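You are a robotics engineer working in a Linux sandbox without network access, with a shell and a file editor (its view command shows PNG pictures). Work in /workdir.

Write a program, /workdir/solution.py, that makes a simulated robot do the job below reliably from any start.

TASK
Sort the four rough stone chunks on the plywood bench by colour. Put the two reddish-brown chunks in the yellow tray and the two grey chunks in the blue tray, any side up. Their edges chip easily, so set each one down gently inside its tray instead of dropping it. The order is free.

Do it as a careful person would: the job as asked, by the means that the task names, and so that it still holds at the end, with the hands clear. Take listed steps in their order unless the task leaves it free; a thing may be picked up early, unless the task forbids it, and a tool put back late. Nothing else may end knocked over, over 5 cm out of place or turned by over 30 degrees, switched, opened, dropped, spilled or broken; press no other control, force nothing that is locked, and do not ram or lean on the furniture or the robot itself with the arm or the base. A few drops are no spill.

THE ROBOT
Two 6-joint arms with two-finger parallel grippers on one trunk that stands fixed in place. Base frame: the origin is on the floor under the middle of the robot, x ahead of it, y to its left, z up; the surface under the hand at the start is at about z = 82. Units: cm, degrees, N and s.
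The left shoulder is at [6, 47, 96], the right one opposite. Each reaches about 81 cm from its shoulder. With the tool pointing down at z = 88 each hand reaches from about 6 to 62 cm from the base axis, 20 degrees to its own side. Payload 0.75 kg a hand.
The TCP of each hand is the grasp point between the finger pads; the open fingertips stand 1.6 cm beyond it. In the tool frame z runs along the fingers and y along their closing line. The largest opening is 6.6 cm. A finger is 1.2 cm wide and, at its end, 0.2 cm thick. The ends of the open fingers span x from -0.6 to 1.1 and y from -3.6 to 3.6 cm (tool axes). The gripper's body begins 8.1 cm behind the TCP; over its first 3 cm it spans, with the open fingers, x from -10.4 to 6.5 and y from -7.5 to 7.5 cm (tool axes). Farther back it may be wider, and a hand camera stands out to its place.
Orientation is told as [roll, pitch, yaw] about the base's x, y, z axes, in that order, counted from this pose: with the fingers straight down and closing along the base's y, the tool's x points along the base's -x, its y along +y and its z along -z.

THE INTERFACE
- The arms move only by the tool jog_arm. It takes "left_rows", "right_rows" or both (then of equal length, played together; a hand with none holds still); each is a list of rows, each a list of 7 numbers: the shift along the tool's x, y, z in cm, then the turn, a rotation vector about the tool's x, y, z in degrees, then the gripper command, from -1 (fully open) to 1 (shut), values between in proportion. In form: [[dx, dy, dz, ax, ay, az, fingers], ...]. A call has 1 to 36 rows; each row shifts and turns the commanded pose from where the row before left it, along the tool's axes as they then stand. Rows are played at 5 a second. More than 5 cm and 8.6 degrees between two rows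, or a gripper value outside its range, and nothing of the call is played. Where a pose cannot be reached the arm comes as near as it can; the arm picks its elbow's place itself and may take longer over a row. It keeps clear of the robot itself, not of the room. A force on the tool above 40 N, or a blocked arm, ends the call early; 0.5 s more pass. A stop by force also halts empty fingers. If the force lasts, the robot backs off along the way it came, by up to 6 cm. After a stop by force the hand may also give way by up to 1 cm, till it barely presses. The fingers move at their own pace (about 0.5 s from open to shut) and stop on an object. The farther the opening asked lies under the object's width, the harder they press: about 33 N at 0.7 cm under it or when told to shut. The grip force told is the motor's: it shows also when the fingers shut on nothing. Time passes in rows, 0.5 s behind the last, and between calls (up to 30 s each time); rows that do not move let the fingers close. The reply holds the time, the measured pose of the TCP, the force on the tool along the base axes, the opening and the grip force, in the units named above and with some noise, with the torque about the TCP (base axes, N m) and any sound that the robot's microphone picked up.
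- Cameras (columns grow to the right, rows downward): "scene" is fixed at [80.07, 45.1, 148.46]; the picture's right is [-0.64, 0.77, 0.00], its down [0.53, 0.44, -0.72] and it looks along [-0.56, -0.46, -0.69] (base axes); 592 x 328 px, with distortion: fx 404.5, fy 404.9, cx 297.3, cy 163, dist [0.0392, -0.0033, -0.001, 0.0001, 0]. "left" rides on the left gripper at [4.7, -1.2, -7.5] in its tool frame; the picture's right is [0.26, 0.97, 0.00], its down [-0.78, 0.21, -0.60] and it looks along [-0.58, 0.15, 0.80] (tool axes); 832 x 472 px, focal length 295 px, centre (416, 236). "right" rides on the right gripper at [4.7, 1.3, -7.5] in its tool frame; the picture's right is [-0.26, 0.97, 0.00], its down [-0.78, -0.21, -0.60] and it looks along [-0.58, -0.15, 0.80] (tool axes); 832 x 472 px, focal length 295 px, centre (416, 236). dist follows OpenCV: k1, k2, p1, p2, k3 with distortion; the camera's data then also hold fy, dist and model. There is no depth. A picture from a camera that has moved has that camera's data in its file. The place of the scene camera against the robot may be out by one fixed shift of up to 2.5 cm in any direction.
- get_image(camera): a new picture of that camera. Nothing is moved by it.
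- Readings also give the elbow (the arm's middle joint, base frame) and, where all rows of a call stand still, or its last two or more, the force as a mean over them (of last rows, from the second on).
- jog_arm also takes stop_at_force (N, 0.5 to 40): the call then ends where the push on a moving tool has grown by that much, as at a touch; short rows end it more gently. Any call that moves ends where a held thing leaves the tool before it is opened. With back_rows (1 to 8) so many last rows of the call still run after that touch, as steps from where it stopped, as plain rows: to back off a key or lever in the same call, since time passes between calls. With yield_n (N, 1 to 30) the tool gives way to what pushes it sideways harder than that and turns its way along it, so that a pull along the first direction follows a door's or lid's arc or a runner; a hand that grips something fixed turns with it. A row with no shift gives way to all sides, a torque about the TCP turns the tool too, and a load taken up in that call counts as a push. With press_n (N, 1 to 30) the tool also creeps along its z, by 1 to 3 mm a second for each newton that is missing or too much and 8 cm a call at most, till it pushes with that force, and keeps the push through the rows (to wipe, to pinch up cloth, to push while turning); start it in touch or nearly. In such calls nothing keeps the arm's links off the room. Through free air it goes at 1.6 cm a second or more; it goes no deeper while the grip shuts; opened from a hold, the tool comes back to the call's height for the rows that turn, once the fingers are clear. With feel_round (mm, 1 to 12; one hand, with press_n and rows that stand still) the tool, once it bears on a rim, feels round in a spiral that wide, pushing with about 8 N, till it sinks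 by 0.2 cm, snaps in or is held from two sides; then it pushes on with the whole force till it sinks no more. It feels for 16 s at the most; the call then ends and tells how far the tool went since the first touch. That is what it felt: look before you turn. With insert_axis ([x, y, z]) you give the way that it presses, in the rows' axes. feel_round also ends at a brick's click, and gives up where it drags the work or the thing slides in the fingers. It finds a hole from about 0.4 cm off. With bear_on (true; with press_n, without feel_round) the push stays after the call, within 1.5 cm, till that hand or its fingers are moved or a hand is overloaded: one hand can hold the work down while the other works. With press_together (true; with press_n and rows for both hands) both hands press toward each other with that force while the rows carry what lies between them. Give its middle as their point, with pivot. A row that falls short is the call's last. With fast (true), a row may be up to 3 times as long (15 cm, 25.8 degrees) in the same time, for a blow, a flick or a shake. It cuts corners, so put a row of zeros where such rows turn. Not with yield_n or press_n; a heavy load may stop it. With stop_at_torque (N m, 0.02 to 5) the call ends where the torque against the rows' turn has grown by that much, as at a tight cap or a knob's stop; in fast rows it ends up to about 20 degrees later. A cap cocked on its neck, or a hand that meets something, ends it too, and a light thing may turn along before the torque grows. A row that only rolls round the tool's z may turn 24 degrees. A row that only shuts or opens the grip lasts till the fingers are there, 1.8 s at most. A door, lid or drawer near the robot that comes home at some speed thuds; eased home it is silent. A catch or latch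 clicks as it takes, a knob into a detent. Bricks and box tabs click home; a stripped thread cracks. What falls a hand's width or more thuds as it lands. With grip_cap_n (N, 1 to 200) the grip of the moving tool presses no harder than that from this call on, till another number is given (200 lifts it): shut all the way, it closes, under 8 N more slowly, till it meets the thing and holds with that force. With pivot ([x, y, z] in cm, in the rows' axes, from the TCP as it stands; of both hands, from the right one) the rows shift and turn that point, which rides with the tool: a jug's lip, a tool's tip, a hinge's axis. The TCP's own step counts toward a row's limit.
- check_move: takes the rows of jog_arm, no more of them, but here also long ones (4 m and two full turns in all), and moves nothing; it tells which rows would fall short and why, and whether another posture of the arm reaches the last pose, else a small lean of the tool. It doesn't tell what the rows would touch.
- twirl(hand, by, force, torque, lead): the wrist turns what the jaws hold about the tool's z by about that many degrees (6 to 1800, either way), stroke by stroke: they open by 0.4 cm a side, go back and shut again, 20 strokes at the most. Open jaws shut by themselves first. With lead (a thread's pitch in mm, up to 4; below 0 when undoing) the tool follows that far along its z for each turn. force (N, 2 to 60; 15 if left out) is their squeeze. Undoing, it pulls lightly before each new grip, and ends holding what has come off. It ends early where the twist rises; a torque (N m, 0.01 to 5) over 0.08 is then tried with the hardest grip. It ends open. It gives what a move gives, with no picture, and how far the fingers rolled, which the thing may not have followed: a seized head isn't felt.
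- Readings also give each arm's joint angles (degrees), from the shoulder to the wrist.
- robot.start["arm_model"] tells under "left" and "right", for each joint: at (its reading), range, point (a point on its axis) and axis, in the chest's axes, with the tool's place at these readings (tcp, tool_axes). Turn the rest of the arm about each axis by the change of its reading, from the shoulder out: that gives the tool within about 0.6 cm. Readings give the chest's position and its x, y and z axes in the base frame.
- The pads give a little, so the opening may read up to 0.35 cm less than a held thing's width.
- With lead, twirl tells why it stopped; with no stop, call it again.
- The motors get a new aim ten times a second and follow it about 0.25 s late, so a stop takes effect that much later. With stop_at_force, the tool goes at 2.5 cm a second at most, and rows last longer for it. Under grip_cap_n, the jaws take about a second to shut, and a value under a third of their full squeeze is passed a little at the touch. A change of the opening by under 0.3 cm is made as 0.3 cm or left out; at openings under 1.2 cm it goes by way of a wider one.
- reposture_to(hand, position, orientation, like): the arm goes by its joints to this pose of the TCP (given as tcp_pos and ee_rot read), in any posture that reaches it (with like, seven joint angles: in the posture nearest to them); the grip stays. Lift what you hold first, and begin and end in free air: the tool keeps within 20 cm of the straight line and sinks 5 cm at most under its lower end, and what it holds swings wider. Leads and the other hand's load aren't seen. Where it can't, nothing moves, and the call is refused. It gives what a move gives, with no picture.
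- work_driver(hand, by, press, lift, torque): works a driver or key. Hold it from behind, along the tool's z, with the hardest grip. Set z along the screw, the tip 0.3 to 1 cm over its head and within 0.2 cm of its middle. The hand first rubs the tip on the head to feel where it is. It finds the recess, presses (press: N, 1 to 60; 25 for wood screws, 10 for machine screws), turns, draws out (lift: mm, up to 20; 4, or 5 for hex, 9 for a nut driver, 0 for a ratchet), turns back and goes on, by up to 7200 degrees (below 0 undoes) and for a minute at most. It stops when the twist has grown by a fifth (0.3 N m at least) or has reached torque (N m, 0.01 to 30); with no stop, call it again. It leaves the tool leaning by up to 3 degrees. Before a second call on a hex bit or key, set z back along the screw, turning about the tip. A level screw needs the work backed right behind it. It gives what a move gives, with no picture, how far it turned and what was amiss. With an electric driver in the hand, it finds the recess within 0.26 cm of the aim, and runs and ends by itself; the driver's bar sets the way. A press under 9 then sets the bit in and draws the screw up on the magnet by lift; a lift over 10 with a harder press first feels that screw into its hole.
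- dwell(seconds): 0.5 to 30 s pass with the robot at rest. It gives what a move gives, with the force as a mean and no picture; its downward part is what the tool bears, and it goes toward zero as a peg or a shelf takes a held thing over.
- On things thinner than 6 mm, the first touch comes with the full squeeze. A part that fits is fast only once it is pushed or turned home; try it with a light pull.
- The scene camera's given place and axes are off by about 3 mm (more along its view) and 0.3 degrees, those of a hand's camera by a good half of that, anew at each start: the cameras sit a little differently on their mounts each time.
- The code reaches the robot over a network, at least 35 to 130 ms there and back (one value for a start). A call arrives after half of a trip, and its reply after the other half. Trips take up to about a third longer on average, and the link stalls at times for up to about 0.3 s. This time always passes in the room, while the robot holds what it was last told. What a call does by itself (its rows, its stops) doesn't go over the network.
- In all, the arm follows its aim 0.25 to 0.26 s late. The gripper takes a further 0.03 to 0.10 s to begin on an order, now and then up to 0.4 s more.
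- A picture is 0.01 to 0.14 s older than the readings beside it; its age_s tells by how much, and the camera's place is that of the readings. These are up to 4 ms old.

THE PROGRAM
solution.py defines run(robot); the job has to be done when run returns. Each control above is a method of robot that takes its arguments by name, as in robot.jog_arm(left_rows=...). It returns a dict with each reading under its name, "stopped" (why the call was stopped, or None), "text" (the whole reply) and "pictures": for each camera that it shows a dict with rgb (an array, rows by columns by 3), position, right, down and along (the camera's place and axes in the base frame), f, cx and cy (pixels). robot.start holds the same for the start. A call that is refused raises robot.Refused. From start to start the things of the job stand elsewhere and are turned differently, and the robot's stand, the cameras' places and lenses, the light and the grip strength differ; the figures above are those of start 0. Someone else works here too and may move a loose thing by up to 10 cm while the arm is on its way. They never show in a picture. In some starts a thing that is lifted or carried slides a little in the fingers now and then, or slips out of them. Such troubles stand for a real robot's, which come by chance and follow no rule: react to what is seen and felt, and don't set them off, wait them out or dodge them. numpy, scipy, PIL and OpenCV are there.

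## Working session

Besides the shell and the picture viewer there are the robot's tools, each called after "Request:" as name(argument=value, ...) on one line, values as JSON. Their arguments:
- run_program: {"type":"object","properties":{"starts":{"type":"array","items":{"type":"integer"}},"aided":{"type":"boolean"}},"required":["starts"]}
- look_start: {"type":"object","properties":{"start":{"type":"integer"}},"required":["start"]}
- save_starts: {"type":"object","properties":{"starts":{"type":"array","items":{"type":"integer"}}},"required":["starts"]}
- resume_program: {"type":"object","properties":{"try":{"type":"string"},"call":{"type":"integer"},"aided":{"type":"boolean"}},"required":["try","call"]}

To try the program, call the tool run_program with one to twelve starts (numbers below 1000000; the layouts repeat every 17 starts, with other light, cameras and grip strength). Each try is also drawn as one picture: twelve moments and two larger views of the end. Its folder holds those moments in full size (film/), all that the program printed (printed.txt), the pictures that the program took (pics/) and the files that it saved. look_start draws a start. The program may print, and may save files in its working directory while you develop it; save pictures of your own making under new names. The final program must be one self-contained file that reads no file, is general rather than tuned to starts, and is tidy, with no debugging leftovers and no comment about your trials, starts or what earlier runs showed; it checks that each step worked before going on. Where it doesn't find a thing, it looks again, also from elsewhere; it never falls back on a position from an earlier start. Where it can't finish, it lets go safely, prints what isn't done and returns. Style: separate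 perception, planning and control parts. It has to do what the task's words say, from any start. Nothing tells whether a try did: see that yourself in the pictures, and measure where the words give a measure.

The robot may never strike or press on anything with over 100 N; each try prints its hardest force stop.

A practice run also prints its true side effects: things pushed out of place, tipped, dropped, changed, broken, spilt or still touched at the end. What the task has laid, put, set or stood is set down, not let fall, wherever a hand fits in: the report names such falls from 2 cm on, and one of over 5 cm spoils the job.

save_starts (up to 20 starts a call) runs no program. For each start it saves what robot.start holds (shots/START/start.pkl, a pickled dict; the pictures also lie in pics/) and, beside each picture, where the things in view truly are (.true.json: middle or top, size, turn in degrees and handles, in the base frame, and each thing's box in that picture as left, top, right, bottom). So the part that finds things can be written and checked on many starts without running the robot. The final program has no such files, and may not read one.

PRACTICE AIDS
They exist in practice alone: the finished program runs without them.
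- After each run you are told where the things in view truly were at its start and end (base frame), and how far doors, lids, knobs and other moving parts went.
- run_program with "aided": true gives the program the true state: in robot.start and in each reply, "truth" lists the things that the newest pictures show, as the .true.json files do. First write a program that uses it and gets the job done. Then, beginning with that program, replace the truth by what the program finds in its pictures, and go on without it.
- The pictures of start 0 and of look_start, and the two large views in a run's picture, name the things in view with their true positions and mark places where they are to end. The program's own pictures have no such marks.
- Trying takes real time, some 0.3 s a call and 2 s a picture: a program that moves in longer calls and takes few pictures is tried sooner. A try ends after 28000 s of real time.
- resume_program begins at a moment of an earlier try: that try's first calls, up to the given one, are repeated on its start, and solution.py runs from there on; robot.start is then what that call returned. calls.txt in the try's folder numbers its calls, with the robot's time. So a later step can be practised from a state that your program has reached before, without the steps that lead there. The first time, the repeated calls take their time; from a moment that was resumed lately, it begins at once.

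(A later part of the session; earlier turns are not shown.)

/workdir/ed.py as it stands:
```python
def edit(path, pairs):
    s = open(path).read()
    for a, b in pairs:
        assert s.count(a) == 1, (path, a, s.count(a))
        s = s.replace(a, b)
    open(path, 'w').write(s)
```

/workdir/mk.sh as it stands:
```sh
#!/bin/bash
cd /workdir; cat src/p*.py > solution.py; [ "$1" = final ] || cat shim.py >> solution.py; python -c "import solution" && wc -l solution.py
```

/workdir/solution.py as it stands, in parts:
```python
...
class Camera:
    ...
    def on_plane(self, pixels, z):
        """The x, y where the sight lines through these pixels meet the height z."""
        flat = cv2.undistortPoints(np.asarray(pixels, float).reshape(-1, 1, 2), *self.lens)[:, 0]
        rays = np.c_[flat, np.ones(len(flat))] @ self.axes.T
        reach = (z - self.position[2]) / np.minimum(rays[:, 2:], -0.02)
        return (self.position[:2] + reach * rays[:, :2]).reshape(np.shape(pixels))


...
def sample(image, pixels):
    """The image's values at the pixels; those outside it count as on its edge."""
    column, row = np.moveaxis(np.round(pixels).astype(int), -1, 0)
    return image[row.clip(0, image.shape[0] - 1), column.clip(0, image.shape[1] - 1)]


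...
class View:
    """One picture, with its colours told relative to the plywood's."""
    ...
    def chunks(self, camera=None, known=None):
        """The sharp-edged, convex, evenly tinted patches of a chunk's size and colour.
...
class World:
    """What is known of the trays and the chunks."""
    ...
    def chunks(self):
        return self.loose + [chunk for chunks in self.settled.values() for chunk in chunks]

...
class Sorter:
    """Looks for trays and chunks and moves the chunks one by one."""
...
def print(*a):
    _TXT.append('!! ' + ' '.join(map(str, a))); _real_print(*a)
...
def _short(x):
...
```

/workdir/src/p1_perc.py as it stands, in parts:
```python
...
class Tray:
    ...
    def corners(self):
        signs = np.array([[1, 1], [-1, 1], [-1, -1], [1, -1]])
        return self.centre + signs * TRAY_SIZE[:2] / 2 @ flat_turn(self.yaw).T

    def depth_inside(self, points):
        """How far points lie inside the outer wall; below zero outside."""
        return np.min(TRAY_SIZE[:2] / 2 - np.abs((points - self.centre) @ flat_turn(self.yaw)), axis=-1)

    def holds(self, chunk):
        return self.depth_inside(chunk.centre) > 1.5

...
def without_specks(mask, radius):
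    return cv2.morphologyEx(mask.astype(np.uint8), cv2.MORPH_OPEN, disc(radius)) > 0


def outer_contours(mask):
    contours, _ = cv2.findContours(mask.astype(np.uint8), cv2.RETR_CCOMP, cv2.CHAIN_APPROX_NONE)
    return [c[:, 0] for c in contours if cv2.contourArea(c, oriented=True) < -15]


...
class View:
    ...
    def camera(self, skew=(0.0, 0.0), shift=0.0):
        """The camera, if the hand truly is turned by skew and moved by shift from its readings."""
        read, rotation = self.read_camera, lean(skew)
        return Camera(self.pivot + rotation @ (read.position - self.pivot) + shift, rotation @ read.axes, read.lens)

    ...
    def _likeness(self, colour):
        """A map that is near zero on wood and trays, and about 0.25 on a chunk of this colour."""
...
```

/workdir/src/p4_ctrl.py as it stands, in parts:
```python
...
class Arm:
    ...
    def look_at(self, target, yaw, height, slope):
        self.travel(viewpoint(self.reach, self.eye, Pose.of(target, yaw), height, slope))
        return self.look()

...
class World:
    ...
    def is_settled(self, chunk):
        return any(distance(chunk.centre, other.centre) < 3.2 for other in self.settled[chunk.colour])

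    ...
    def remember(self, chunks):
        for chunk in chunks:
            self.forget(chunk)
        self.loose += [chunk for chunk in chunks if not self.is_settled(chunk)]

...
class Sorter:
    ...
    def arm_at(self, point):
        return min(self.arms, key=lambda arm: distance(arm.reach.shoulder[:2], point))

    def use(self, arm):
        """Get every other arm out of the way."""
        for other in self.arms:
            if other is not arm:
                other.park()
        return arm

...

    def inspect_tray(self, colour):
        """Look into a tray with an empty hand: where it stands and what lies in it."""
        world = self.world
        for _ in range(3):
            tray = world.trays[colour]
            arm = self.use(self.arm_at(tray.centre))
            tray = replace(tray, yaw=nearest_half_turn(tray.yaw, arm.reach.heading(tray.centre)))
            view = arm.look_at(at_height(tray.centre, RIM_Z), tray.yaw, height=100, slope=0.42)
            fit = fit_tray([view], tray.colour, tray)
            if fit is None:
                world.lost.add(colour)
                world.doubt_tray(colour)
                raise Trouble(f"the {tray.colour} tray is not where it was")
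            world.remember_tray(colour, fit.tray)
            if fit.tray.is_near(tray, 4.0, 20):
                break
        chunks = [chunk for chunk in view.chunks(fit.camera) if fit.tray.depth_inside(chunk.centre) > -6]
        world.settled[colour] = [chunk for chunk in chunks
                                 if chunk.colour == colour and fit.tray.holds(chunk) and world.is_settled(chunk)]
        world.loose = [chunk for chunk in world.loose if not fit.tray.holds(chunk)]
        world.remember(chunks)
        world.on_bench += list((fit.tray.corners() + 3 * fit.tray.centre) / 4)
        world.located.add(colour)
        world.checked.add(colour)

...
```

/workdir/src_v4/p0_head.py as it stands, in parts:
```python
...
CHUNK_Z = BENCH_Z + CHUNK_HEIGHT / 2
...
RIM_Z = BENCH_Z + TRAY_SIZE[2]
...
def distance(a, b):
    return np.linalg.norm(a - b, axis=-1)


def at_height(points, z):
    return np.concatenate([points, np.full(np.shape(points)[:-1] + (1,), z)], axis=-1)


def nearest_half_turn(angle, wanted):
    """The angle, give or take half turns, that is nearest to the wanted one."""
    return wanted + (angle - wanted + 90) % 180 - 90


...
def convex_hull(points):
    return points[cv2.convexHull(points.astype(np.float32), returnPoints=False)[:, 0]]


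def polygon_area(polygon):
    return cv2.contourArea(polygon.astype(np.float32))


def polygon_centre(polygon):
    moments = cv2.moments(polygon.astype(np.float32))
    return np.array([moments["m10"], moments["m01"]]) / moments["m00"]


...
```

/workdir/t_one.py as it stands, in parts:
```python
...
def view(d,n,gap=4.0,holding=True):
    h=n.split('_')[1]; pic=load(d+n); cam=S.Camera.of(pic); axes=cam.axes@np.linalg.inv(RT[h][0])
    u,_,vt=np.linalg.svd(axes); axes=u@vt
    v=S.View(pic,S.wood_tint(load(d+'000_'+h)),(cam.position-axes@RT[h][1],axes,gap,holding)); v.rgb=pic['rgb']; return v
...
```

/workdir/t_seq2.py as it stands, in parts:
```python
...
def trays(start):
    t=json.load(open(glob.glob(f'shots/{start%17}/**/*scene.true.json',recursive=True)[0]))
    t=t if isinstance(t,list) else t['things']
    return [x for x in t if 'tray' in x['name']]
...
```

View /workdir/m1.png

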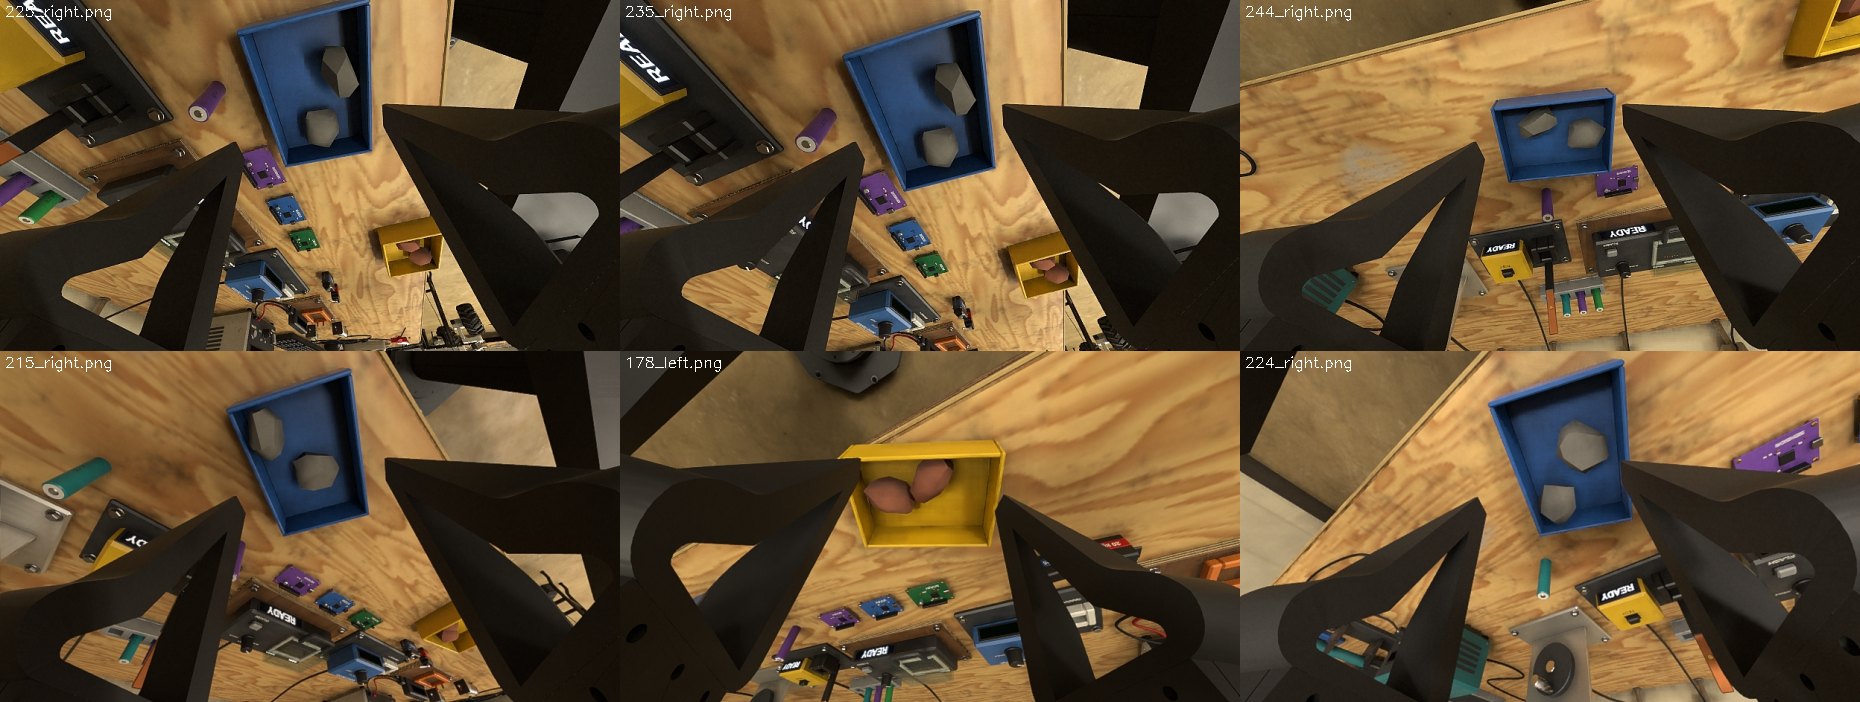

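```bash
cd /workdir && ./mk.sh final >/dev/null && cp solution.py cand.py && cat > t_edge.py <<'EOF'
import numpy as np,t_one,cand as S,sys
t_one.S=S
ht,ir=S.View._has_tint,S.View._is_rough
cur={}
def ht2(self,c,body):
    r=ht(self,c,body); p=self.read_camera.on_plane(body.mean(0),S.CHUNK_Z)
    if c==COL and np.linalg.norm(p-P)<3.5:
        red,blue,l=(S.sample(x,body) for x in(self.red,self.blue,self.light))
        print(' ',p,'tint',r,'red %.3f+-%.3f blue %.2f light %.2f+-%.3f'%(np.median(red),red.std(),np.median(blue),np.median(l),l.std()))
    return r
S.View._has_tint=ht2
for d,n,COL,P in [('runs/039_start102/pics/','225_right','grey',(42.6,-10.4)),('runs/039_start102/pics/','235_right','grey',(42.6,-10.4)),('runs/039_start102/pics/','244_right','grey',(42.6,-10.4)),('runs/039_start106/pics/','215_right','grey',(43.4,-30.8))]:
    v=t_one.view(d,n,6.6,False); print(n); print([(c.colour,c.centre) for c in v.chunks()])
EOF
python3 t_edge.py; ls t_*.py
```

```text
225_right
[('grey', array([46.75, -5.41])), ('red', array([36.92, 28.61])), ('red', array([38.8 , 23.92]))]
235_right
[('grey', array([46.75, -5.38])), ('red', array([37.26, 27.02]))]
244_right
  [ 43.67 -11.76] tint True red -0.209+-0.007 blue 0.40 light -0.40+-0.199
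  [ 43.68 -11.76] tint True red -0.209+-0.007 blue 0.40 light -0.40+-0.195
  [ 43.68 -11.77] tint True red -0.209+-0.007 blue 0.40 light -0.40+-0.191
  [ 43.69 -11.76] tint True red -0.209+-0.006 blue 0.40 light -0.40+-0.188
  [ 43.7  -11.76] tint True red -0.209+-0.006 blue 0.40 light -0.40+-0.184
  [ 43.7  -11.77] tint True red -0.209+-0.006 blue 0.40 light -0.40+-0.181
  [ 43.7  -11.77] tint True red -0.209+-0.006 blue 0.40 light -0.40+-0.180
  [ 43.7  -11.77] tint True red -0.209+-0.006 blue 0.40 light -0.40+-0.177
  [ 43.7  -11.78] tint True red -0.209+-0.006 blue 0.40 light -0.40+-0.175
[('grey', array([47.1, -5.7])), ('grey', array([ 43.74, -11.81]))]
215_right
  [ 44.42 -31.6 ] tint True red -0.216+-0.009 blue 0.41 light -0.26+-0.187
  [ 44.43 -31.6 ] tint True red -0.217+-0.009 blue 0.41 light -0.26+-0.186
  [ 44.44 -31.6 ] tint True red -0.217+-0.009 blue 0.41 light -0.26+-0.186
  [ 44.44 -31.6 ] tint True red -0.217+-0.009 blue 0.41 light -0.26+-0.185
  [ 44.45 -31.6 ] tint True red -0.217+-0.009 blue 0.41 light -0.26+-0.183
  [ 44.45 -31.6 ] tint True red -0.217+-0.009 blue 0.41 light -0.26+-0.182
  [ 44.44 -31.61] tint True red -0.216+-0.009 blue 0.41 light -0.25+-0.179
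  [ 44.45 -31.61] tint True red -0.216+-0.009 blue 0.41 light -0.25+-0.178
  [ 44.49 -31.61] tint True red -0.217+-0.008 blue 0.41 light -0.24+-0.149
  [ 44.19 -31.45] tint True red -0.218+-0.004 blue 0.40 light -0.24+-0.058
[('grey', array([ 44.56, -31.45])), ('grey', array([ 43.41, -24.95])), ('red', array([46.5 , 21.68])), ('grey', array([ 65.65, -36.45]))]
t_all.py
t_between.py
t_bot.py
t_desc.py
t_edge.py
t_feat.py
t_force.py
t_force2.py
t_force3.py
t_hand.py
t_hold.py
t_one.py
t_plan.py
t_relay.py
t_roll.py
t_runs.py
t_scene.py
t_scene2.py
t_seq.py
t_seq2.py
t_stop.py
t_stop2.py
t_tray.py
t_wall.py
t_yel.py
```

```bash
cd /workdir && cat > t_edge2.py <<'EOF'
import numpy as np,t_one,cand as S,cv2
from cand import *
t_one.S=S
for d,n,P in [('runs/039_start102/pics/','225_right',(42.6,-10.4)),('runs/039_start102/pics/','235_right',(42.6,-10.4))]:
    v=t_one.view(d,n,6.6,False); camera=v.read_camera; lk=v._likeness('grey'); print(n)
    for level in np.arange(0.06,0.3,0.025):
        for contour in outer_contours(without_specks(lk>level,2)):
            hull=convex_hull(contour); outline=camera.on_plane(hull,CHUNK_Z); centre=polygon_centre(outline)
            if distance(centre,np.array(P))>4: continue
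            sight = (centre - camera.position[:2]) / (camera.position[2] - CHUNK_Z)
            excess = (1 - 1 / np.sqrt(1 + 0.4 * sight @ sight)) / (sight @ sight + 1e-9)
            shape = (outline - centre) @ (np.eye(2) - excess * np.outer(sight, sight))
            print(round(level,3),centre,np.array(sorted(cv2.minAreaRect(shape.astype(np.float32))[1])),round(polygon_area(shape),1),round(polygon_area(contour)/polygon_area(hull),2))
    im=np.clip(lk*600,0,255).astype(np.uint8)
    cv2.imwrite('m1.png',cv2.resize(np.hstack([v.rgb[:260,280:540,::-1],cv2.cvtColor(im[:260,280:540],cv2.COLOR_GRAY2BGR)]),None,fx=2,fy=2))
    for px in ((440,120),(430,110),(452,120)): print(px,v.red[px[1],px[0]],v.blue[px[1],px[0]],v.light[px[1],px[0]])
EOF
python3 t_edge2.py
```

```text
225_right
0.06 [ 42.9  -11.75] [3.51 8.2 ] 22.1 0.86
0.085 [ 42.89 -11.72] [3.5  8.07] 21.5 0.85
0.085 [ 38.95 -10.2 ] [ 1.98 10.27] 15.0 0.66
0.11 [39.92 -9.71] [0.37 2.19] 0.7 0.9
0.11 [ 42.86 -11.65] [3.48 7.96] 20.6 0.86
0.135 [39.97 -9.54] [0.3  0.64] 0.2 0.94
0.135 [ 42.84 -11.6 ] [3.48 7.93] 20.0 0.86
0.16 [ 42.82 -11.5 ] [3.45 7.75] 19.1 0.82
0.185 [ 42.82 -11.31] [3.43 7.49] 17.9 0.8
0.21 [ 42.82 -11.25] [3.43 7.25] 17.5 0.79
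0.235 [ 42.83 -11.24] [3.41 7.24] 17.2 0.78
0.26 [ 44.59 -11.02] [0.29 0.45] 0.1 0.89
0.26 [ 42.94 -10.68] [2.92 5.65] 13.2 0.83
0.26 [ 42.   -13.79] [0.35 0.95] 0.3 0.92
0.285 [42.27 -8.64] [0.75 2.25] 1.5 0.66
0.285 [ 41.66 -10.13] [0.32 0.46] 0.1 0.86
0.285 [ 41.9  -11.28] [0.55 1.57] 0.6 0.79
0.285 [ 43.4  -13.22] [0.44 1.01] 0.3 0.78
0.285 [ 42.16 -12.92] [0.25 0.41] 0.1 0.89
0.285 [ 42.   -13.67] [0.28 0.6 ] 0.1 0.94
(440, 120) -0.6057961 0.90227365 -0.9038849
(430, 110) -0.66709423 0.93546724 -1.19766
(452, 120) -0.15091825 0.37904143 -1.2091606
235_right
0.06 [ 42.86 -11.71] [3.51 7.94] 21.4 0.89
0.06 [44.35 -7.86] [14.07 20.42] 248.1 0.21
0.085 [ 42.85 -11.69] [3.5  7.91] 21.1 0.88
0.085 [ 42.25 -12.62] [ 9.1  17.49] 89.3 0.2
0.11 [39.86 -9.73] [0.36 2.49] 0.8 0.84
0.11 [ 39.43 -12.49] [0.26 0.35] 0.1 0.9
0.11 [ 42.85 -11.67] [3.49 7.84] 20.7 0.86
0.135 [ 42.82 -11.62] [3.48 7.81] 20.1 0.86
0.16 [ 42.83 -11.57] [3.46 7.75] 19.7 0.83
0.185 [ 42.81 -11.28] [3.46 7.53] 17.9 0.82
0.21 [ 42.81 -11.26] [3.42 7.5 ] 17.7 0.79
0.235 [ 42.81 -11.22] [3.41 7.24] 17.2 0.8
0.26 [ 44.25 -10.25] [0.51 1.68] 0.6 0.82
0.26 [ 42.71 -11.25] [2.92 7.23] 16.1 0.68
0.285 [43.13 -8.26] [0.46 1.32] 0.5 0.84
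0.285 [41.86 -9.92] [1.   3.64] 2.5 0.59
0.285 [ 43.57 -13.2 ] [0.43 0.66] 0.2 0.89
0.285 [ 42.31 -12.74] [0.63 1.16] 0.5 0.75
0.285 [ 41.94 -14.05] [0.32 0.69] 0.2 0.88
(440, 120) -0.18449211 0.38451886 -0.94352055
(430, 110) -0.1986723 0.3959093 -0.7963548
(452, 120) -0.20768356 0.39372063 -0.32885122
```

View /workdir/m1.png

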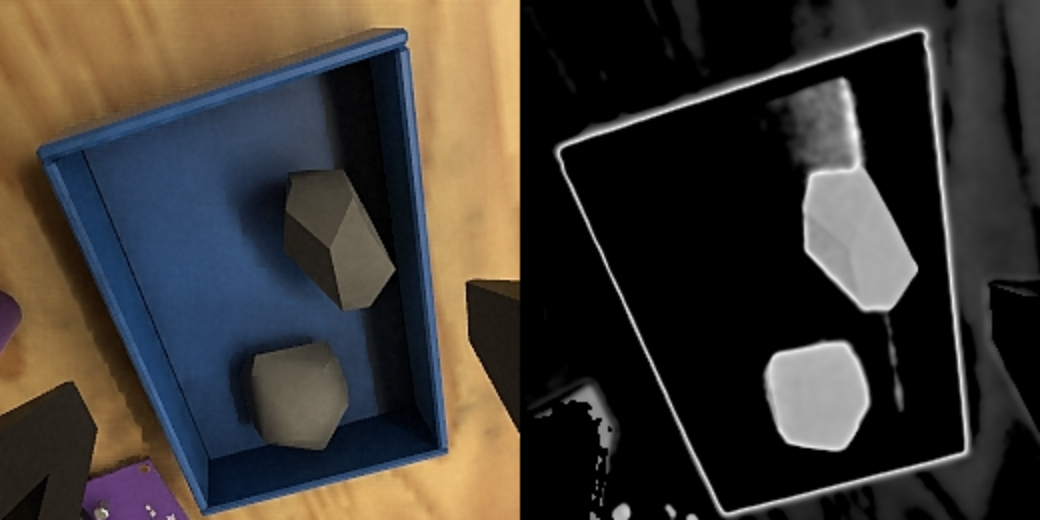

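```bash
cd /workdir && for s in 104 109 111 118 113; do echo "== $s"; grep ">> move_chunk\|>> put_\|!!\|plan_grasp" runs/039_start$s/trace.txt | cut -c1-120 | sed 's/\[\., //'; done
```

```text
== 104
>> move_chunk [<grey [35.03 -0.5 ] w1 t0 s0.12 a15>]
     plan_grasp -> <grasp yaw 40 p 0.0 r 0 w 4.61 o 6.60 clear True> 
!! INJECT drop grey over blue [ 40.71 -20.32]
!! the chunk slipped out of the fingers (injected)
>> move_chunk [<grey [ 45.9  -25.51] w1 t1 s0.17 a18>]
     plan_grasp -> <grasp yaw -19 p 0.0 r 0 w 4.86 o 5.96 clear False> 
!! a chunk lies too tight in its own tray to be taken up again, so it stays there
>> move_chunk [<red [49.65 14.49] w1 t0 s0.13 a17>]
     plan_grasp -> <grasp yaw 1 p 0.0 r 0 w 5.38 o 6.48 clear True> 
>> put_in_tray <red [47.19 11.67] w1 t0 s0.17 a17>, <grasp yaw 1 p 0.0 r 0 w 5.38 o 6.48 clear True>, 1.93]
>> move_chunk [<red [38.16 11.67] w1 t0 s0.18 a16>]
     plan_grasp -> <grasp yaw -91 p 0.0 r 0 w 4.18 o 6.48 clear True> 
>> put_in_tray <red [37.35 10.61] w1 t0 s0.18 a16>, <grasp yaw -91 p 0.0 r 0 w 4.18 o 6.48 clear True>, 1.89]
>> move_chunk [<grey [42.72  3.85] w1 t0 s0.17 a17>]
     plan_grasp -> <grasp yaw 18 p 24.0 r 0 w 4.71 o 6.60 clear True> 
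!! INJECT drop grey over blue [ 45.75 -23.27]
!! the chunk slipped out of the fingers (injected)
>> move_chunk [<grey [ 45.42 -20.6 ] w0 t1 s0.13 a20>]
     plan_grasp -> <grasp yaw 70 p 0.0 r 0 w 5.26 o 6.36 clear True> 
>> put_in_tray <grey [ 45.07 -20.35] w1 t1 s0.16 a20>, <grasp yaw 70 p 0.0 r 0 w 5.26 o 6.36 clear True>, 1.77]
!! Done: 2 of 2 red chunks are known to lie in the yellow tray.
!! Done: 2 of 2 grey chunks are known to lie in the blue tray.
== 109
>> move_chunk [<grey [36.36  2.65] w1 t0 s0.08 a14>]
     plan_grasp -> <grasp yaw 55 p 6.0 r 0 w 4.27 o 6.57 clear True> 
!! INJECT drop grey over blue [ 39.67 -27.19]
!! the chunk slipped out of the fingers (injected)
>> move_chunk [<grey [ 38.15 -21.71] w0 t1 s0.16 a20>]
     plan_grasp -> <grasp yaw 92 p 0.0 r 0 w 5.33 o 6.60 clear True> 
>> put_in_tray <grey [ 38.15 -21.92] w1 t1 s0.17 a20>, <grasp yaw 92 p 0.0 r 0 w 5.33 o 6.60 clear True>, 1.97]
>> move_chunk [<grey [45.95 -5.88] w1 t0 s0.17 a16>]
     plan_grasp -> <grasp yaw -3 p 6.0 r 0 w 4.68 o 6.60 clear True> 
>> put_in_tray <grey [46.56 -5.74] w1 t0 s0.18 a17>, <grasp yaw -3 p 6.0 r 0 w 4.68 o 6.60 clear True>, 2.02]
>> move_chunk [<red [36.27 10.94] w1 t0 s0.15 a18>]
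     plan_grasp -> <grasp yaw 38 p 0.0 r 0 w 3.95 o 6.25 clear True> 
!! INJECT drop red over yellow [38.45 34.48]
!! the chunk slipped out of the fingers (injected)
>> move_chunk [<red [36.22 34.82] w1 t1 s0.18 a16>]
     plan_grasp -> <grasp yaw -46 p 0.0 r 0 w 5.20 o 6.30 clear False> 
!! a chunk lies too tight in its own tray to be taken up again, so it stays there
>> move_chunk [<red [41.45 16.63] w1 t0 s0.18 a15>]
     plan_grasp -> <grasp yaw -23 p 0.0 r 0 w 4.55 o 6.60 clear True> 
>> put_in_tray <red [41.51 16.43] w1 t0 s0.18 a16>, <grasp yaw -23 p 0.0 r 0 w 4.55 o 6.60 clear True>, 2.00]
!! Done: 2 of 2 red chunks are known to lie in the yellow tray.
!! Done: 2 of 2 grey chunks are known to lie in the blue tray.
== 111
>> move_chunk [<grey [36.63  1.39] w1 t0 s0.11 a14>]
     plan_grasp -> <grasp yaw 135 p 0.0 r 0 w 4.05 o 6.35 clear True> 
!! INJECT drop grey over blue [ 43.14 -18.84]
!! the chunk slipped out of the fingers (injected)
>> move_chunk [<grey [ 44.26 -16.91] w1 t1 s0.17 a18>]
     plan_grasp -> <grasp yaw -10 p 0.0 r 0 w 4.90 o 6.60 clear True> 
!! the chunk slipped out of the fingers
>> move_chunk [<grey [ 43.21 -18.29] w1 t1 s0.18 a18>]
     plan_grasp -> <grasp yaw -11 p 0.0 r 0 w 4.89 o 6.60 clear True> 
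!! the chunk slipped out of the fingers
>> move_chunk [<grey [ 41.03 -17.79] w1 t1 s0.18 a17>]
     plan_grasp -> <grasp yaw -9 p 0.0 r 0 w 5.09 o 6.60 clear True> 
>> put_in_tray <grey [ 41.66 -18.23] w1 t1 s0.18 a16>, <grasp yaw -9 p 0.0 r 0 w 5.09 o 6.60 clear True>, 1.68]
>> move_chunk [<red [45.84 11.88] w1 t0 s0.18 a16>]
     plan_grasp -> <grasp yaw -5 p 0.0 r 0 w 4.28 o 5.38 clear True> 
>> put_in_tray <red [46.69 11.2 ] w1 t0 s0.18 a17>, <grasp yaw -5 p 0.0 r 0 w 4.28 o 5.38 clear True>, 1.88]
>> move_chunk [<red [35.35  7.51] w1 t0 s0.18 a17>]
     plan_grasp -> <grasp yaw -144 p 0.0 r 0 w 3.89 o 6.19 clear True> 
!! INJECT drop red over yellow [31.92 29.87]
!! the chunk slipped out of the fingers (injected)
>> move_chunk [<red [38.8  29.72] w1 t1 s0.18 a16>]
     plan_grasp -> <grasp yaw -27 p 0.0 r 0 w 4.63 o 6.60 clear False> 
!! a chunk lies too tight in its own tray to be taken up again, so it stays there
>> move_chunk [<grey [48.56  1.37] w1 t0 s0.18 a18>]
     plan_grasp -> <grasp yaw 25 p 24.0 r 0 w 4.61 o 6.60 clear True> 
>> put_in_tray <grey [47.79  1.83] w1 t0 s0.18 a16>, <grasp yaw 25 p 24.0 r 0 w 4.61 o 6.60 clear True>, 2.16]
!! Done: 2 of 2 red chunks are known to lie in the yellow tray.
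!! Done: 2 of 2 grey chunks are known to lie in the blue tray.
== 118
>> move_chunk [<grey [38.31 -5.06] w1 t0 s0.11 a13>]
     plan_grasp -> <grasp yaw 62 p 0.0 r 0 w 4.69 o 6.60 clear True> 
!! INJECT drop grey over blue [ 47.83 -21.99]
!! the chunk slipped out of the fingers (injected)
>> move_chunk [<grey [ 48.32 -19.17] w1 t0 s0.12 a23>]
!! no chunk lies where one was expected
>> move_chunk [<red [41.77  2.8 ] w1 t0 s0.18 a15>]
     plan_grasp -> <grasp yaw -62 p 0.0 r 0 w 4.08 o 5.68 clear True> 
>> put_in_tray <red [42.15  4.1 ] w1 t0 s0.19 a16>, <grasp yaw -62 p 0.0 r 0 w 4.08 o 5.68 clear True>, 1.98]
>> move_chunk [<red [50.45  8.67] w1 t0 s0.17 a17>]
     plan_grasp -> <grasp yaw -53 p 6.0 r 0 w 4.12 o 6.42 clear True> 
>> put_in_tray <red [50.7   8.56] w1 t0 s0.18 a17>, <grasp yaw -53 p 6.0 r 0 w 4.12 o 6.42 clear True>, 1.86]
>> move_chunk [<grey [50.01 -0.55] w1 t0 s0.17 a18>]
     plan_grasp -> <grasp yaw 22 p 21.0 r 0 w 3.98 o 6.28 clear True> 
!! INJECT drop grey over blue [ 45.94 -26.79]
!! the chunk slipped out of the fingers (injected)
>> move_chunk [<grey [ 48.41 -24.62] w1 t1 s0.18 a18>]
     plan_grasp -> <grasp yaw 27 p 0.0 r 0 w 4.75 o 5.85 clear False> 
!! a chunk lies too tight in its own tray to be taken up again, so it stays there
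>> move_chunk [<grey [ 47.84 -30.64] w1 t1 s0.17 a18>]
     plan_grasp -> <grasp yaw 123 p 0.0 r 0 w 5.21 o 6.60 clear True> 
>> put_in_tray <grey [ 47.77 -30.84] w1 t1 s0.17 a18>, <grasp yaw 123 p 0.0 r 0 w 5.21 o 6.60 clear True>, 1.94]
!! Done: 2 of 2 red chunks are known to lie in the yellow tray.
!! Done: 2 of 2 grey chunks are known to lie in the blue tray.
== 113
>> move_chunk [<grey [39.44 -1.07] w1 t0 s0.14 a15>]
     plan_grasp -> <grasp yaw 7 p 0.0 r 0 w 4.43 o 6.60 clear True> 
!! INJECT drop grey over blue [ 42.39 -25.4 ]
!! the chunk slipped out of the fingers (injected)
>> move_chunk [<grey [ 41.43 -23.7 ] w1 t1 s0.17 a18>]
     plan_grasp -> <grasp yaw 9 p 0.0 r 0 w 4.39 o 5.49 clear False> 
!! a chunk lies too tight in its own tray to be taken up again, so it stays there
>> move_chunk [<grey [45.66 -5.96] w1 t0 s0.18 a16>]
     plan_grasp -> <grasp yaw -8 p 0.0 r 0 w 4.79 o 6.60 clear True> 
>> put_in_tray <grey [45.34 -6.28] w1 t0 s0.18 a17>, <grasp yaw -8 p 0.0 r 0 w 4.79 o 6.60 clear True>, 1.85]
>> move_chunk [<red [36.03  5.89] w1 t0 s0.15 a17>]
     plan_grasp -> <grasp yaw -158 p 0.0 r 0 w 3.92 o 5.52 clear True> 
>> put_in_tray <red [34.13  5.83] w1 t0 s0.18 a15>, <grasp yaw -158 p 0.0 r 0 w 3.92 o 5.52 clear True>, 1.98]
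>> move_chunk [<red [46.45  5.71] w1 t0 s0.18 a17>]
     plan_grasp -> <grasp yaw 8 p 6.0 r 0 w 4.51 o 6.60 clear True> 
!! INJECT drop red over yellow [41.78 18.39]
!! the chunk slipped out of the fingers (injected)
>> move_chunk [<red [35.34 20.46] w1 t1 s0.12 a17>]
     plan_grasp -> <grasp yaw -47 p 0.0 r 0 w 3.57 o 5.87 clear False> 
!! a chunk lies too tight in its own tray to be taken up again, so it stays there
!! Done: 2 of 2 red chunks are known to lie in the yellow tray.
!! Done: 2 of 2 grey chunks are known to lie in the blue tray.
```

```bash
cd /workdir && python3 - <<'EOF'
from ed import edit
edit('src/p4_ctrl.py', [
('''    def inspect_tray(self, colour):
        """Look into a tray with an empty hand: where it stands and what lies in it."""
        world = self.world
        for _ in range(3):
            tray = world.trays[colour]
            arm = self.use(self.arm_at(tray.centre))
            tray = replace(tray, yaw=nearest_half_turn(tray.yaw, arm.reach.heading(tray.centre)))
            view = arm.look_at(at_height(tray.centre, RIM_Z), tray.yaw, height=100, slope=0.42)
''', '''    def look_into(self, colour, swing):
        """Locate a tray with an empty hand, turned by swing from its length; returns the chunks in and round it."""
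        world = self.world
        for _ in range(3):
            tray = world.trays[colour]
            arm = self.use(self.arm_at(tray.centre))
            heading = arm.reach.heading(tray.centre)
            tray = replace(tray, yaw=nearest_half_turn(tray.yaw, heading))
            yaw = nearest_half_turn(tray.yaw + swing, heading)
            view = arm.look_at(at_height(tray.centre, RIM_Z), yaw, height=100, slope=0.42)
'''),
('''        chunks = [chunk for chunk in view.chunks(fit.camera) if fit.tray.depth_inside(chunk.centre) > -6]
        world.settled[colour] = [chunk for chunk in chunks
                                 if chunk.colour == colour and fit.tray.holds(chunk) and world.is_settled(chunk)]
        world.loose = [chunk for chunk in world.loose if not fit.tray.holds(chunk)]
        world.remember(chunks)
        world.on_bench += list((fit.tray.corners() + 3 * fit.tray.centre) / 4)
''', '''        return [chunk for chunk in view.chunks(fit.camera) if fit.tray.depth_inside(chunk.centre) > -6]

    def inspect_tray(self, colour):
        """See where a tray stands and what lies in it; if that is less than expected, also from its side."""
        world = self.world

        def count(chunks):
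            return sum(map(world.trays[colour].holds, chunks))

        expected, chunks = count(world.chunks()), self.look_into(colour, 0)
        if count(chunks) < expected:
            chunks = max(chunks, self.look_into(colour, 90), key=count)
        tray = world.trays[colour]
        world.settled[colour] = [chunk for chunk in chunks
                                 if chunk.colour == colour and tray.holds(chunk) and world.is_settled(chunk)]
        world.loose = [chunk for chunk in world.loose if not tray.holds(chunk)]
        world.remember(chunks)
        world.on_bench += list((tray.corners() + 3 * tray.centre) / 4)
'''),
])
EOF
awk 'length>120' src/p*.py; ./mk.sh
```

```text
1414 solution.py
```

```bash
cd /workdir && cat > inj_home.py <<'EOF'

# fault injection: false homes, and a first look that misses a chunk
_ka0, _li0 = World.knocked_aside, Sorter.look_into
_ST = {}
def _ka1(self):
    if not _ST.get('done'):
        _ST['done'] = True
        rng = np.random.default_rng(int(sum(t.centre.sum() for t in self.trays.values()) * 1000) % 99991)
        for c, t in self.trays.items():
            off = np.array([np.clip(41 - t.centre[0], -3, 3), -np.sign(t.centre[1]) * rng.uniform(3, 5)])
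            self.homes[c] = replace(t, centre=t.centre + off, yaw=t.yaw + rng.choice([-1, 1]) * rng.uniform(10, 35))
            print('INJECT home', _short(t), '->', _short(self.homes[c]))
    return _ka0(self)
World.knocked_aside = _ka1
def _li1(self, colour, swing):
    r = _li0(self, colour, swing)
    if swing == 0 and len(self.world.settled[colour]) == 2 and not _ST.get(colour):
        _ST[colour] = True; print('INJECT first look misses one', colour)
        return [c for c in r if self.world.trays[colour].holds(c)][:1]
    return r
Sorter.look_into = _li1
EOF
./mk.sh && cat inj_home.py >> solution.py && python3 -c "import solution"
```

```text
1414 solution.py
```

Request:
run_program(starts=[102,106,111,118])

```text
start 102: the program ran to its end; ended at 330 s after 285 calls; force stops 0; side effects: tested tray was pushed out of place; count tray was pushed out of place; picture: runs/040_start102/film.png
truly, at the start (base frame, cm): rock sample middle [33.5, 15.9, 83.5], turned 84.0 degrees; parts tray middle [35.7, 28.1, 84.0], turned -89.0 degrees; rock sample middle [35.6, 7.5, 83.5], turned -73.0 degrees; parts tray middle [45.8, -8.1, 84.0], turned -92.0 degrees; rock sample middle [48.8, 28.3, 83.5], turned -149.0 degrees; rock sample middle [47.2, 5.9, 83.5], turned 68.0 degrees; blue servo horn middle [55.4, 36.5, 86.3], turned to -40.0 degrees (shut -80.0, open 80.0); servo middle [55.7, 38.0, 83.8], turned -86.0 degrees; red servo horn middle [56.0, 44.6, 86.3], turned to 50.0 degrees (shut -80.0, open 80.0); battery cell middle [55.7, -12.0, 85.2], turned -70.0 degrees; circuit board middle [55.9, 20.0, 82.8], turned -92.0 degrees; circuit board middle [55.9, 0.0, 82.8], turned -89.0 degrees; servo middle [55.7, 46.0, 83.8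], turned -96.0 degrees; circuit board middle [55.9, 10.0, 82.8], turned -90.0 degrees; servo tester dial middle [70.0, 29.0, 88.2], turned to 0.0 degrees (shut 0.0, open 120.0); board programmer flash key middle [69.2, -2.5, 86.5], slid to -0.0 (shut 0.0, open 0.3)
truly, at the end (base frame, cm): rock sample middle [37.9, 20.3, 83.9], turned 65.0 degrees; parts tray middle [39.0, 23.8, 84.0], turned -110.0 degrees; rock sample middle [46.5, -1.5, 83.9], turned -136.0 degrees; parts tray middle [44.6, -5.0, 84.0], turned -126.0 degrees; rock sample middle [39.6, 26.5, 83.9], turned 80.0 degrees; rock sample middle [42.9, -6.9, 83.9], turned 44.0 degrees; servo middle [55.7, 46.0, 83.8], turned -96.0 degrees; servo middle [55.7, 38.0, 83.8], turned -86.0 degrees; battery cell middle [55.7, -30.0, 85.2], turned -70.0 degrees; soldering station switch middle [53.8, -59.0, 86.0], turned to -0.0 degrees (shut 0.0, open 24.0); iron lead middle [39.7, -67.1, 82.7]; circuit board middle [55.9, 20.0, 82.8], turned -92.0 degrees; soldering station middle [62.0, -64.0, 87.5], turned -90.0 degrees; encoder test rig zero key middle [73.3, -46.0, 99.5], slid to -0.0 (shut 0.0, open 0.3); battery cell middle [55.7, -12.0, 85.2], turned -70.0 degrees
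truly, parts that move: blue servo horn turns from -80 (shut) to 80 (open) degrees: -40 at the start, -40 to -40 on the way, -40 at the end; red servo horn turns from -80 (shut) to 80 (open) degrees: 50 at the start, 50 to 50 on the way, 50 at the end; servo tester dial turns from 0 (shut) to 120 (open) degrees: 0 at the start, 0 to 0 on the way, 0 at the end; board programmer flash key slides from 0 (shut) to 3 (open) mm: -0 at the start, -0 to -0 on the way, -0 at the end; cell tester contact arm turns from 0 (shut) to 110 (open) degrees: 110 at the start, 110 to 110 on the way, 110 at the end; cell tester test key slides from 0 (shut) to 3 (open) mm: -0 at the start, -0 to -0 on the way, -0 at the end; board programmer firmware dial turns from 0 (shut) to 120 (open) degrees: 0 at the start, 0 to 0 on the way, 0 at the end; board programmer safety lid turns from 0 (shut) to 100 (open) degrees: -0 at the start, -0 to -0 on the way, -0 at the end
the chunk is no longer where it was
INJECT first look misses one red
INJECT first look misses one grey
INJECT home <yellow [35.84 28.01] 94> -> <yellow [38.84 23.48] 71>
INJECT home <blue [47.18 -8.24] 85> -> <blue [44.18 -4.96] 50>
Done: 2 of 2 red chunks are known to lie in the yellow tray.
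Done: 2 of 2 grey chunks are known to lie in the blue tray.

start 106: the program ran to its end; ended at 290 s after 263 calls; force stops 0; side effects: none; picture: runs/040_start106/film.png
truly, at the start (base frame, cm): rock sample middle [33.3, -1.6, 83.5], turned -101.0 degrees; parts tray middle [46.6, 25.9, 84.0], turned -82.0 degrees; rock sample middle [35.8, -9.4, 83.5], turned 58.0 degrees; parts tray middle [42.8, -24.4, 84.0], turned -120.0 degrees; rock sample middle [40.6, 13.2, 83.5], turned 148.0 degrees; rock sample middle [45.1, -9.7, 83.5], turned -151.0 degrees; circuit board middle [59.2, 8.3, 82.8], turned -92.0 degrees; blue servo horn middle [58.7, 24.8, 86.3], turned to -40.0 degrees (shut -80.0, open 80.0); circuit board middle [59.2, -1.7, 82.8], turned -90.0 degrees; servo middle [59.0, 26.3, 83.8], turned -86.0 degrees; red servo horn middle [59.3, 32.9, 86.3], turned to 50.0 degrees (shut -80.0, open 80.0); servo middle [59.0, 34.3, 83.8], turned -96.0 degrees; circuit board middle [59.2, -11.7, 82.8], turned -89.0 degrees; servo tester dial middle [70.0, 19.0, 88.2], turned to 0.0 degrees (shut 0.0, open 120.0); battery cell middle [59.0, -23.7, 85.2], turned -70.0 degrees; board programmer safety lid middle [71.3, -0.2, 87.6], turned to -0.0 degrees (shut 0.0, open 100.0)
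truly, at the end (base frame, cm): rock sample middle [45.6, 26.5, 83.9], turned -111.0 degrees; parts tray middle [44.3, 22.5, 84.0], turned -108.0 degrees; rock sample middle [41.1, -17.6, 83.9], turned 24.0 degrees; parts tray middle [40.8, -21.3, 84.0], turned -100.0 degrees; rock sample middle [44.6, 20.1, 83.9], turned 107.0 degrees; rock sample middle [40.4, -23.4, 83.9], turned -102.0 degrees; battery cell middle [59.0, -41.7, 85.2], turned -70.0 degrees; blue servo horn middle [58.7, 24.8, 86.3], turned to -40.0 degrees (shut -80.0, open 80.0); servo middle [59.0, 26.3, 83.8], turned -86.0 degrees; battery cell middle [59.0, -23.7, 85.2], turned -70.0 degrees; soldering station switch middle [53.8, -69.0, 86.0], turned to -0.0 degrees (shut 0.0, open 24.0); iron lead middle [39.7, -77.1, 82.7]
truly, parts that move: blue servo horn turns from -80 (shut) to 80 (open) degrees: -40 at the start, -40 to -40 on the way, -40 at the end; red servo horn turns from -80 (shut) to 80 (open) degrees: 50 at the start, 50 to 50 on the way, 50 at the end; servo tester dial turns from 0 (shut) to 120 (open) degrees: 0 at the start, 0 to 0 on the way, 0 at the end; board programmer safety lid turns from 0 (shut) to 100 (open) degrees: -0 at the start, -0 to -0 on the way, -0 at the end; soldering station switch turns from 0 (shut) to 24 (open) degrees: -0 at the start, -0 to -0 on the way, -0 at the end; cell tester contact arm turns from 0 (shut) to 110 (open) degrees: 110 at the start, 110 to 110 on the way, 110 at the end; cell tester test key slides from 0 (shut) to 3 (open) mm: -0 at the start, -0 to -0 on the way, -0 at the end; board programmer flash key slides from 0 (shut) to 3 (open) mm: -0 at the start, -0 to -0 on the way, -0 at the end
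the chunk is no longer where it was
the chunk slipped out of the fingers
INJECT first look misses one red
INJECT first look misses one grey
INJECT home <yellow [46.74 25.37] 102> -> <yellow [43.74 21.15] 73>
INJECT home <blue [ 44.16 -24.11] 61> -> <blue [ 41.16 -20.05] 84>
Done: 2 of 2 red chunks are known to lie in the yellow tray.
Done: 2 of 2 grey chunks are known to lie in the blue tray.

start 111: the program ran to its end; ended at 268 s after 248 calls; force stops 0; side effects: tested tray was pushed out of place; picture: runs/040_start111/film.png
truly, at the start (base frame, cm): rock sample middle [35.2, 8.6, 83.5], turned 22.0 degrees; parts tray middle [37.4, 33.4, 84.0], turned 69.0 degrees; rock sample middle [37.0, 0.8, 83.5], turned -56.0 degrees; parts tray middle [44.3, -18.3, 84.0], turned 80.0 degrees; rock sample middle [46.6, 12.4, 83.5], turned 14.0 degrees; rock sample middle [48.1, 2.3, 83.5], turned -85.0 degrees; circuit board middle [55.6, -5.0, 82.8], turned -89.0 degrees; blue servo horn middle [55.1, 31.5, 86.3], turned to -40.0 degrees (shut -80.0, open 80.0); battery cell middle [55.4, -17.0, 85.2], turned -70.0 degrees; circuit board middle [55.6, 5.0, 82.8], turned -90.0 degrees; servo middle [55.4, 33.0, 83.8], turned -86.0 degrees; red servo horn middle [55.7, 39.6, 86.3], turned to 50.0 degrees (shut -80.0, open 80.0); servo middle [55.4, 41.0, 83.8], turned -96.0 degrees; circuit board middle [55.6, 15.0, 82.8], turned -92.0 degrees; board programmer flash key middle [69.2, -7.5, 86.5], slid to -0.0 (shut 0.0, open 0.3); servo tester dial middle [70.0, 24.0, 88.2], turned to 0.0 degrees (shut 0.0, open 120.0)
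truly, at the end (base frame, cm): rock sample middle [39.1, 26.3, 83.9], turned -55.0 degrees; parts tray middle [40.0, 29.6, 84.0], turned 79.0 degrees; rock sample middle [40.7, -16.2, 83.9], turned -142.0 degrees; parts tray middle [42.3, -14.3, 84.0], turned 46.0 degrees; rock sample middle [41.1, 32.2, 83.9], turned 93.0 degrees; rock sample middle [44.2, -11.0, 83.9], turned -30.0 degrees; red servo horn middle [55.7, 39.6, 86.3], turned to 50.0 degrees (shut -80.0, open 80.0); battery cell middle [55.4, -35.0, 85.2], turned -70.0 degrees; servo middle [55.4, 41.0, 83.8], turned -96.0 degrees; blue servo horn middle [55.1, 31.5, 86.3], turned to -40.0 degrees (shut -80.0, open 80.0); servo middle [55.4, 33.0, 83.8], turned -86.0 degrees; soldering station switch middle [53.8, -64.0, 86.0], turned to -0.0 degrees (shut 0.0, open 24.0); iron lead middle [39.7, -72.1, 82.7]; battery cell middle [55.4, -17.0, 85.2], turned -70.0 degrees; circuit board middle [55.6, 15.0, 82.8], turned -92.0 degrees; encoder test rig zero key middle [73.3, -51.0, 99.5], slid to -0.0 (shut 0.0, open 0.3)
truly, parts that move: blue servo horn turns from -80 (shut) to 80 (open) degrees: -40 at the start, -40 to -40 on the way, -40 at the end; red servo horn turns from -80 (shut) to 80 (open) degrees: 50 at the start, 50 to 50 on the way, 50 at the end; board programmer flash key slides from 0 (shut) to 3 (open) mm: -0 at the start, -0 to -0 on the way, -0 at the end; servo tester dial turns from 0 (shut) to 120 (open) degrees: 0 at the start, 0 to 0 on the way, 0 at the end; cell tester contact arm turns from 0 (shut) to 110 (open) degrees: 110 at the start, 110 to 110 on the way, 110 at the end; cell tester test key slides from 0 (shut) to 3 (open) mm: -0 at the start, -0 to -0 on the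 way, -0 at the end; board programmer safety lid turns from 0 (shut) to 100 (open) degrees: -0 at the start, -0 to -0 on the way, -0 at the end; board programmer firmware dial turns from 0 (shut) to 120 (open) degrees: 0 at the start, 0 to 0 on the way, 0 at the end
the chunk is no longer where it was
INJECT first look misses one red
INJECT first look misses one grey
INJECT home <yellow [36.97 32.9 ] 70> -> <yellow [39.97 28.55] 80>
INJECT home <blue [ 45.49 -17.86] 82> -> <blue [ 42.49 -13.72] 48>
Done: 2 of 2 red chunks are known to lie in the yellow tray.
Done: 2 of 2 grey chunks are known to lie in the blue tray.

start 118: the program ran to its end; ended at 244 s after 236 calls; force stops 0; side effects: none; picture: runs/040_start118/film.png
truly, at the start (base frame, cm): rock sample middle [42.0, 4.1, 83.5], turned -70.0 degrees; parts tray middle [38.6, 26.2, 84.0], turned -6.0 degrees; rock sample middle [39.7, -4.8, 83.5], turned -170.0 degrees; parts tray middle [47.8, -29.1, 84.0], turned 57.0 degrees; rock sample middle [50.5, 8.5, 83.5], turned 107.0 degrees; rock sample middle [49.9, -1.0, 83.5], turned -151.0 degrees; battery cell middle [59.0, -20.0, 85.2], turned -70.0 degrees; circuit board middle [59.2, -8.0, 82.8], turned -89.0 degrees; circuit board middle [59.2, 2.0, 82.8], turned -90.0 degrees; board programmer flash key middle [69.2, -7.5, 86.5], slid to -0.0 (shut 0.0, open 0.3); circuit board middle [59.2, 12.0, 82.8], turned -92.0 degrees; battery cell middle [59.0, -38.0, 85.2], turned -70.0 degrees; cell tester contact arm middle [72.4, -20.0, 93.5], turned to 110.0 degrees (shut 0.0, open 110.0); blue servo horn middle [58.7, 28.5, 86.3], turned to -40.0 degrees (shut -80.0, open 80.0); cell tester test key middle [70.2, -28.0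, 86.7], slid to -0.0 (shut 0.0, open 0.3); board programmer safety lid middle [71.3, 4.8, 87.6], turned to -0.0 degrees (shut 0.0, open 100.0)
truly, at the end (base frame, cm): rock sample middle [43.7, 20.5, 83.9], turned -35.0 degrees; parts tray middle [41.0, 22.1, 84.0], turned -27.0 degrees; rock sample middle [47.1, -22.8, 83.9], turned -164.0 degrees; parts tray middle [45.6, -25.6, 84.0], turned 84.0 degrees; rock sample middle [37.9, 23.4, 83.9], turned 136.0 degrees; rock sample middle [46.0, -28.1, 83.9], turned -101.0 degrees; battery cell middle [59.0, -38.0, 85.2], turned -70.0 degrees; red servo horn middle [59.3, 36.6, 86.3], turned to 50.0 degrees (shut -80.0, open 80.0); servo middle [59.0, 38.0, 83.8], turned -96.0 degrees; blue servo horn middle [58.7, 28.5, 86.3], turned to -40.0 degrees (shut -80.0, open 80.0); soldering station switch middle [53.8, -64.0, 86.0], turned to -0.0 degrees (shut 0.0, open 24.0); servo middle [59.0, 30.0, 83.8], turned -86.0 degrees; iron lead middle [39.7, -72.1, 82.7]; battery cell middle [59.0, -20.0, 85.2], turned -70.0 degrees; encoder test rig zero key middle [73.3, -51.0, 99.5], slid to -0.0 (shut 0.0, open 0.3)
truly, parts that move: board programmer flash key slides from 0 (shut) to 3 (open) mm: -0 at the start, -0 to -0 on the way, -0 at the end; cell tester contact arm turns from 0 (shut) to 110 (open) degrees: 110 at the start, 110 to 110 on the way, 110 at the end; blue servo horn turns from -80 (shut) to 80 (open) degrees: -40 at the start, -40 to -40 on the way, -40 at the end; cell tester test key slides from 0 (shut) to 3 (open) mm: -0 at the start, -0 to -0 on the way, -0 at the end; board programmer safety lid turns from 0 (shut) to 100 (open) degrees: -0 at the start, -0 to -0 on the way, -0 at the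 end; red servo horn turns from -80 (shut) to 80 (open) degrees: 50 at the start, 50 to 50 on the way, 50 at the end; soldering station switch turns from 0 (shut) to 24 (open) degrees: -0 at the start, -0 to -0 on the way, -0 at the end; encoder test rig handwheel turns from 0 (shut) to 360 (open) degrees: 0 at the start, 0 to 0 on the way, 0 at the end
INJECT first look misses one red
INJECT first look misses one grey
INJECT home <yellow [38.48 25.96] 176> -> <yellow [41.   21.92] 154>
INJECT home <blue [ 48.62 -29.17] 59> -> <blue [ 45.62 -24.68] 89>
Done: 2 of 2 red chunks are known to lie in the yellow tray.
Done: 2 of 2 grey chunks are known to lie in the blue tray.
```

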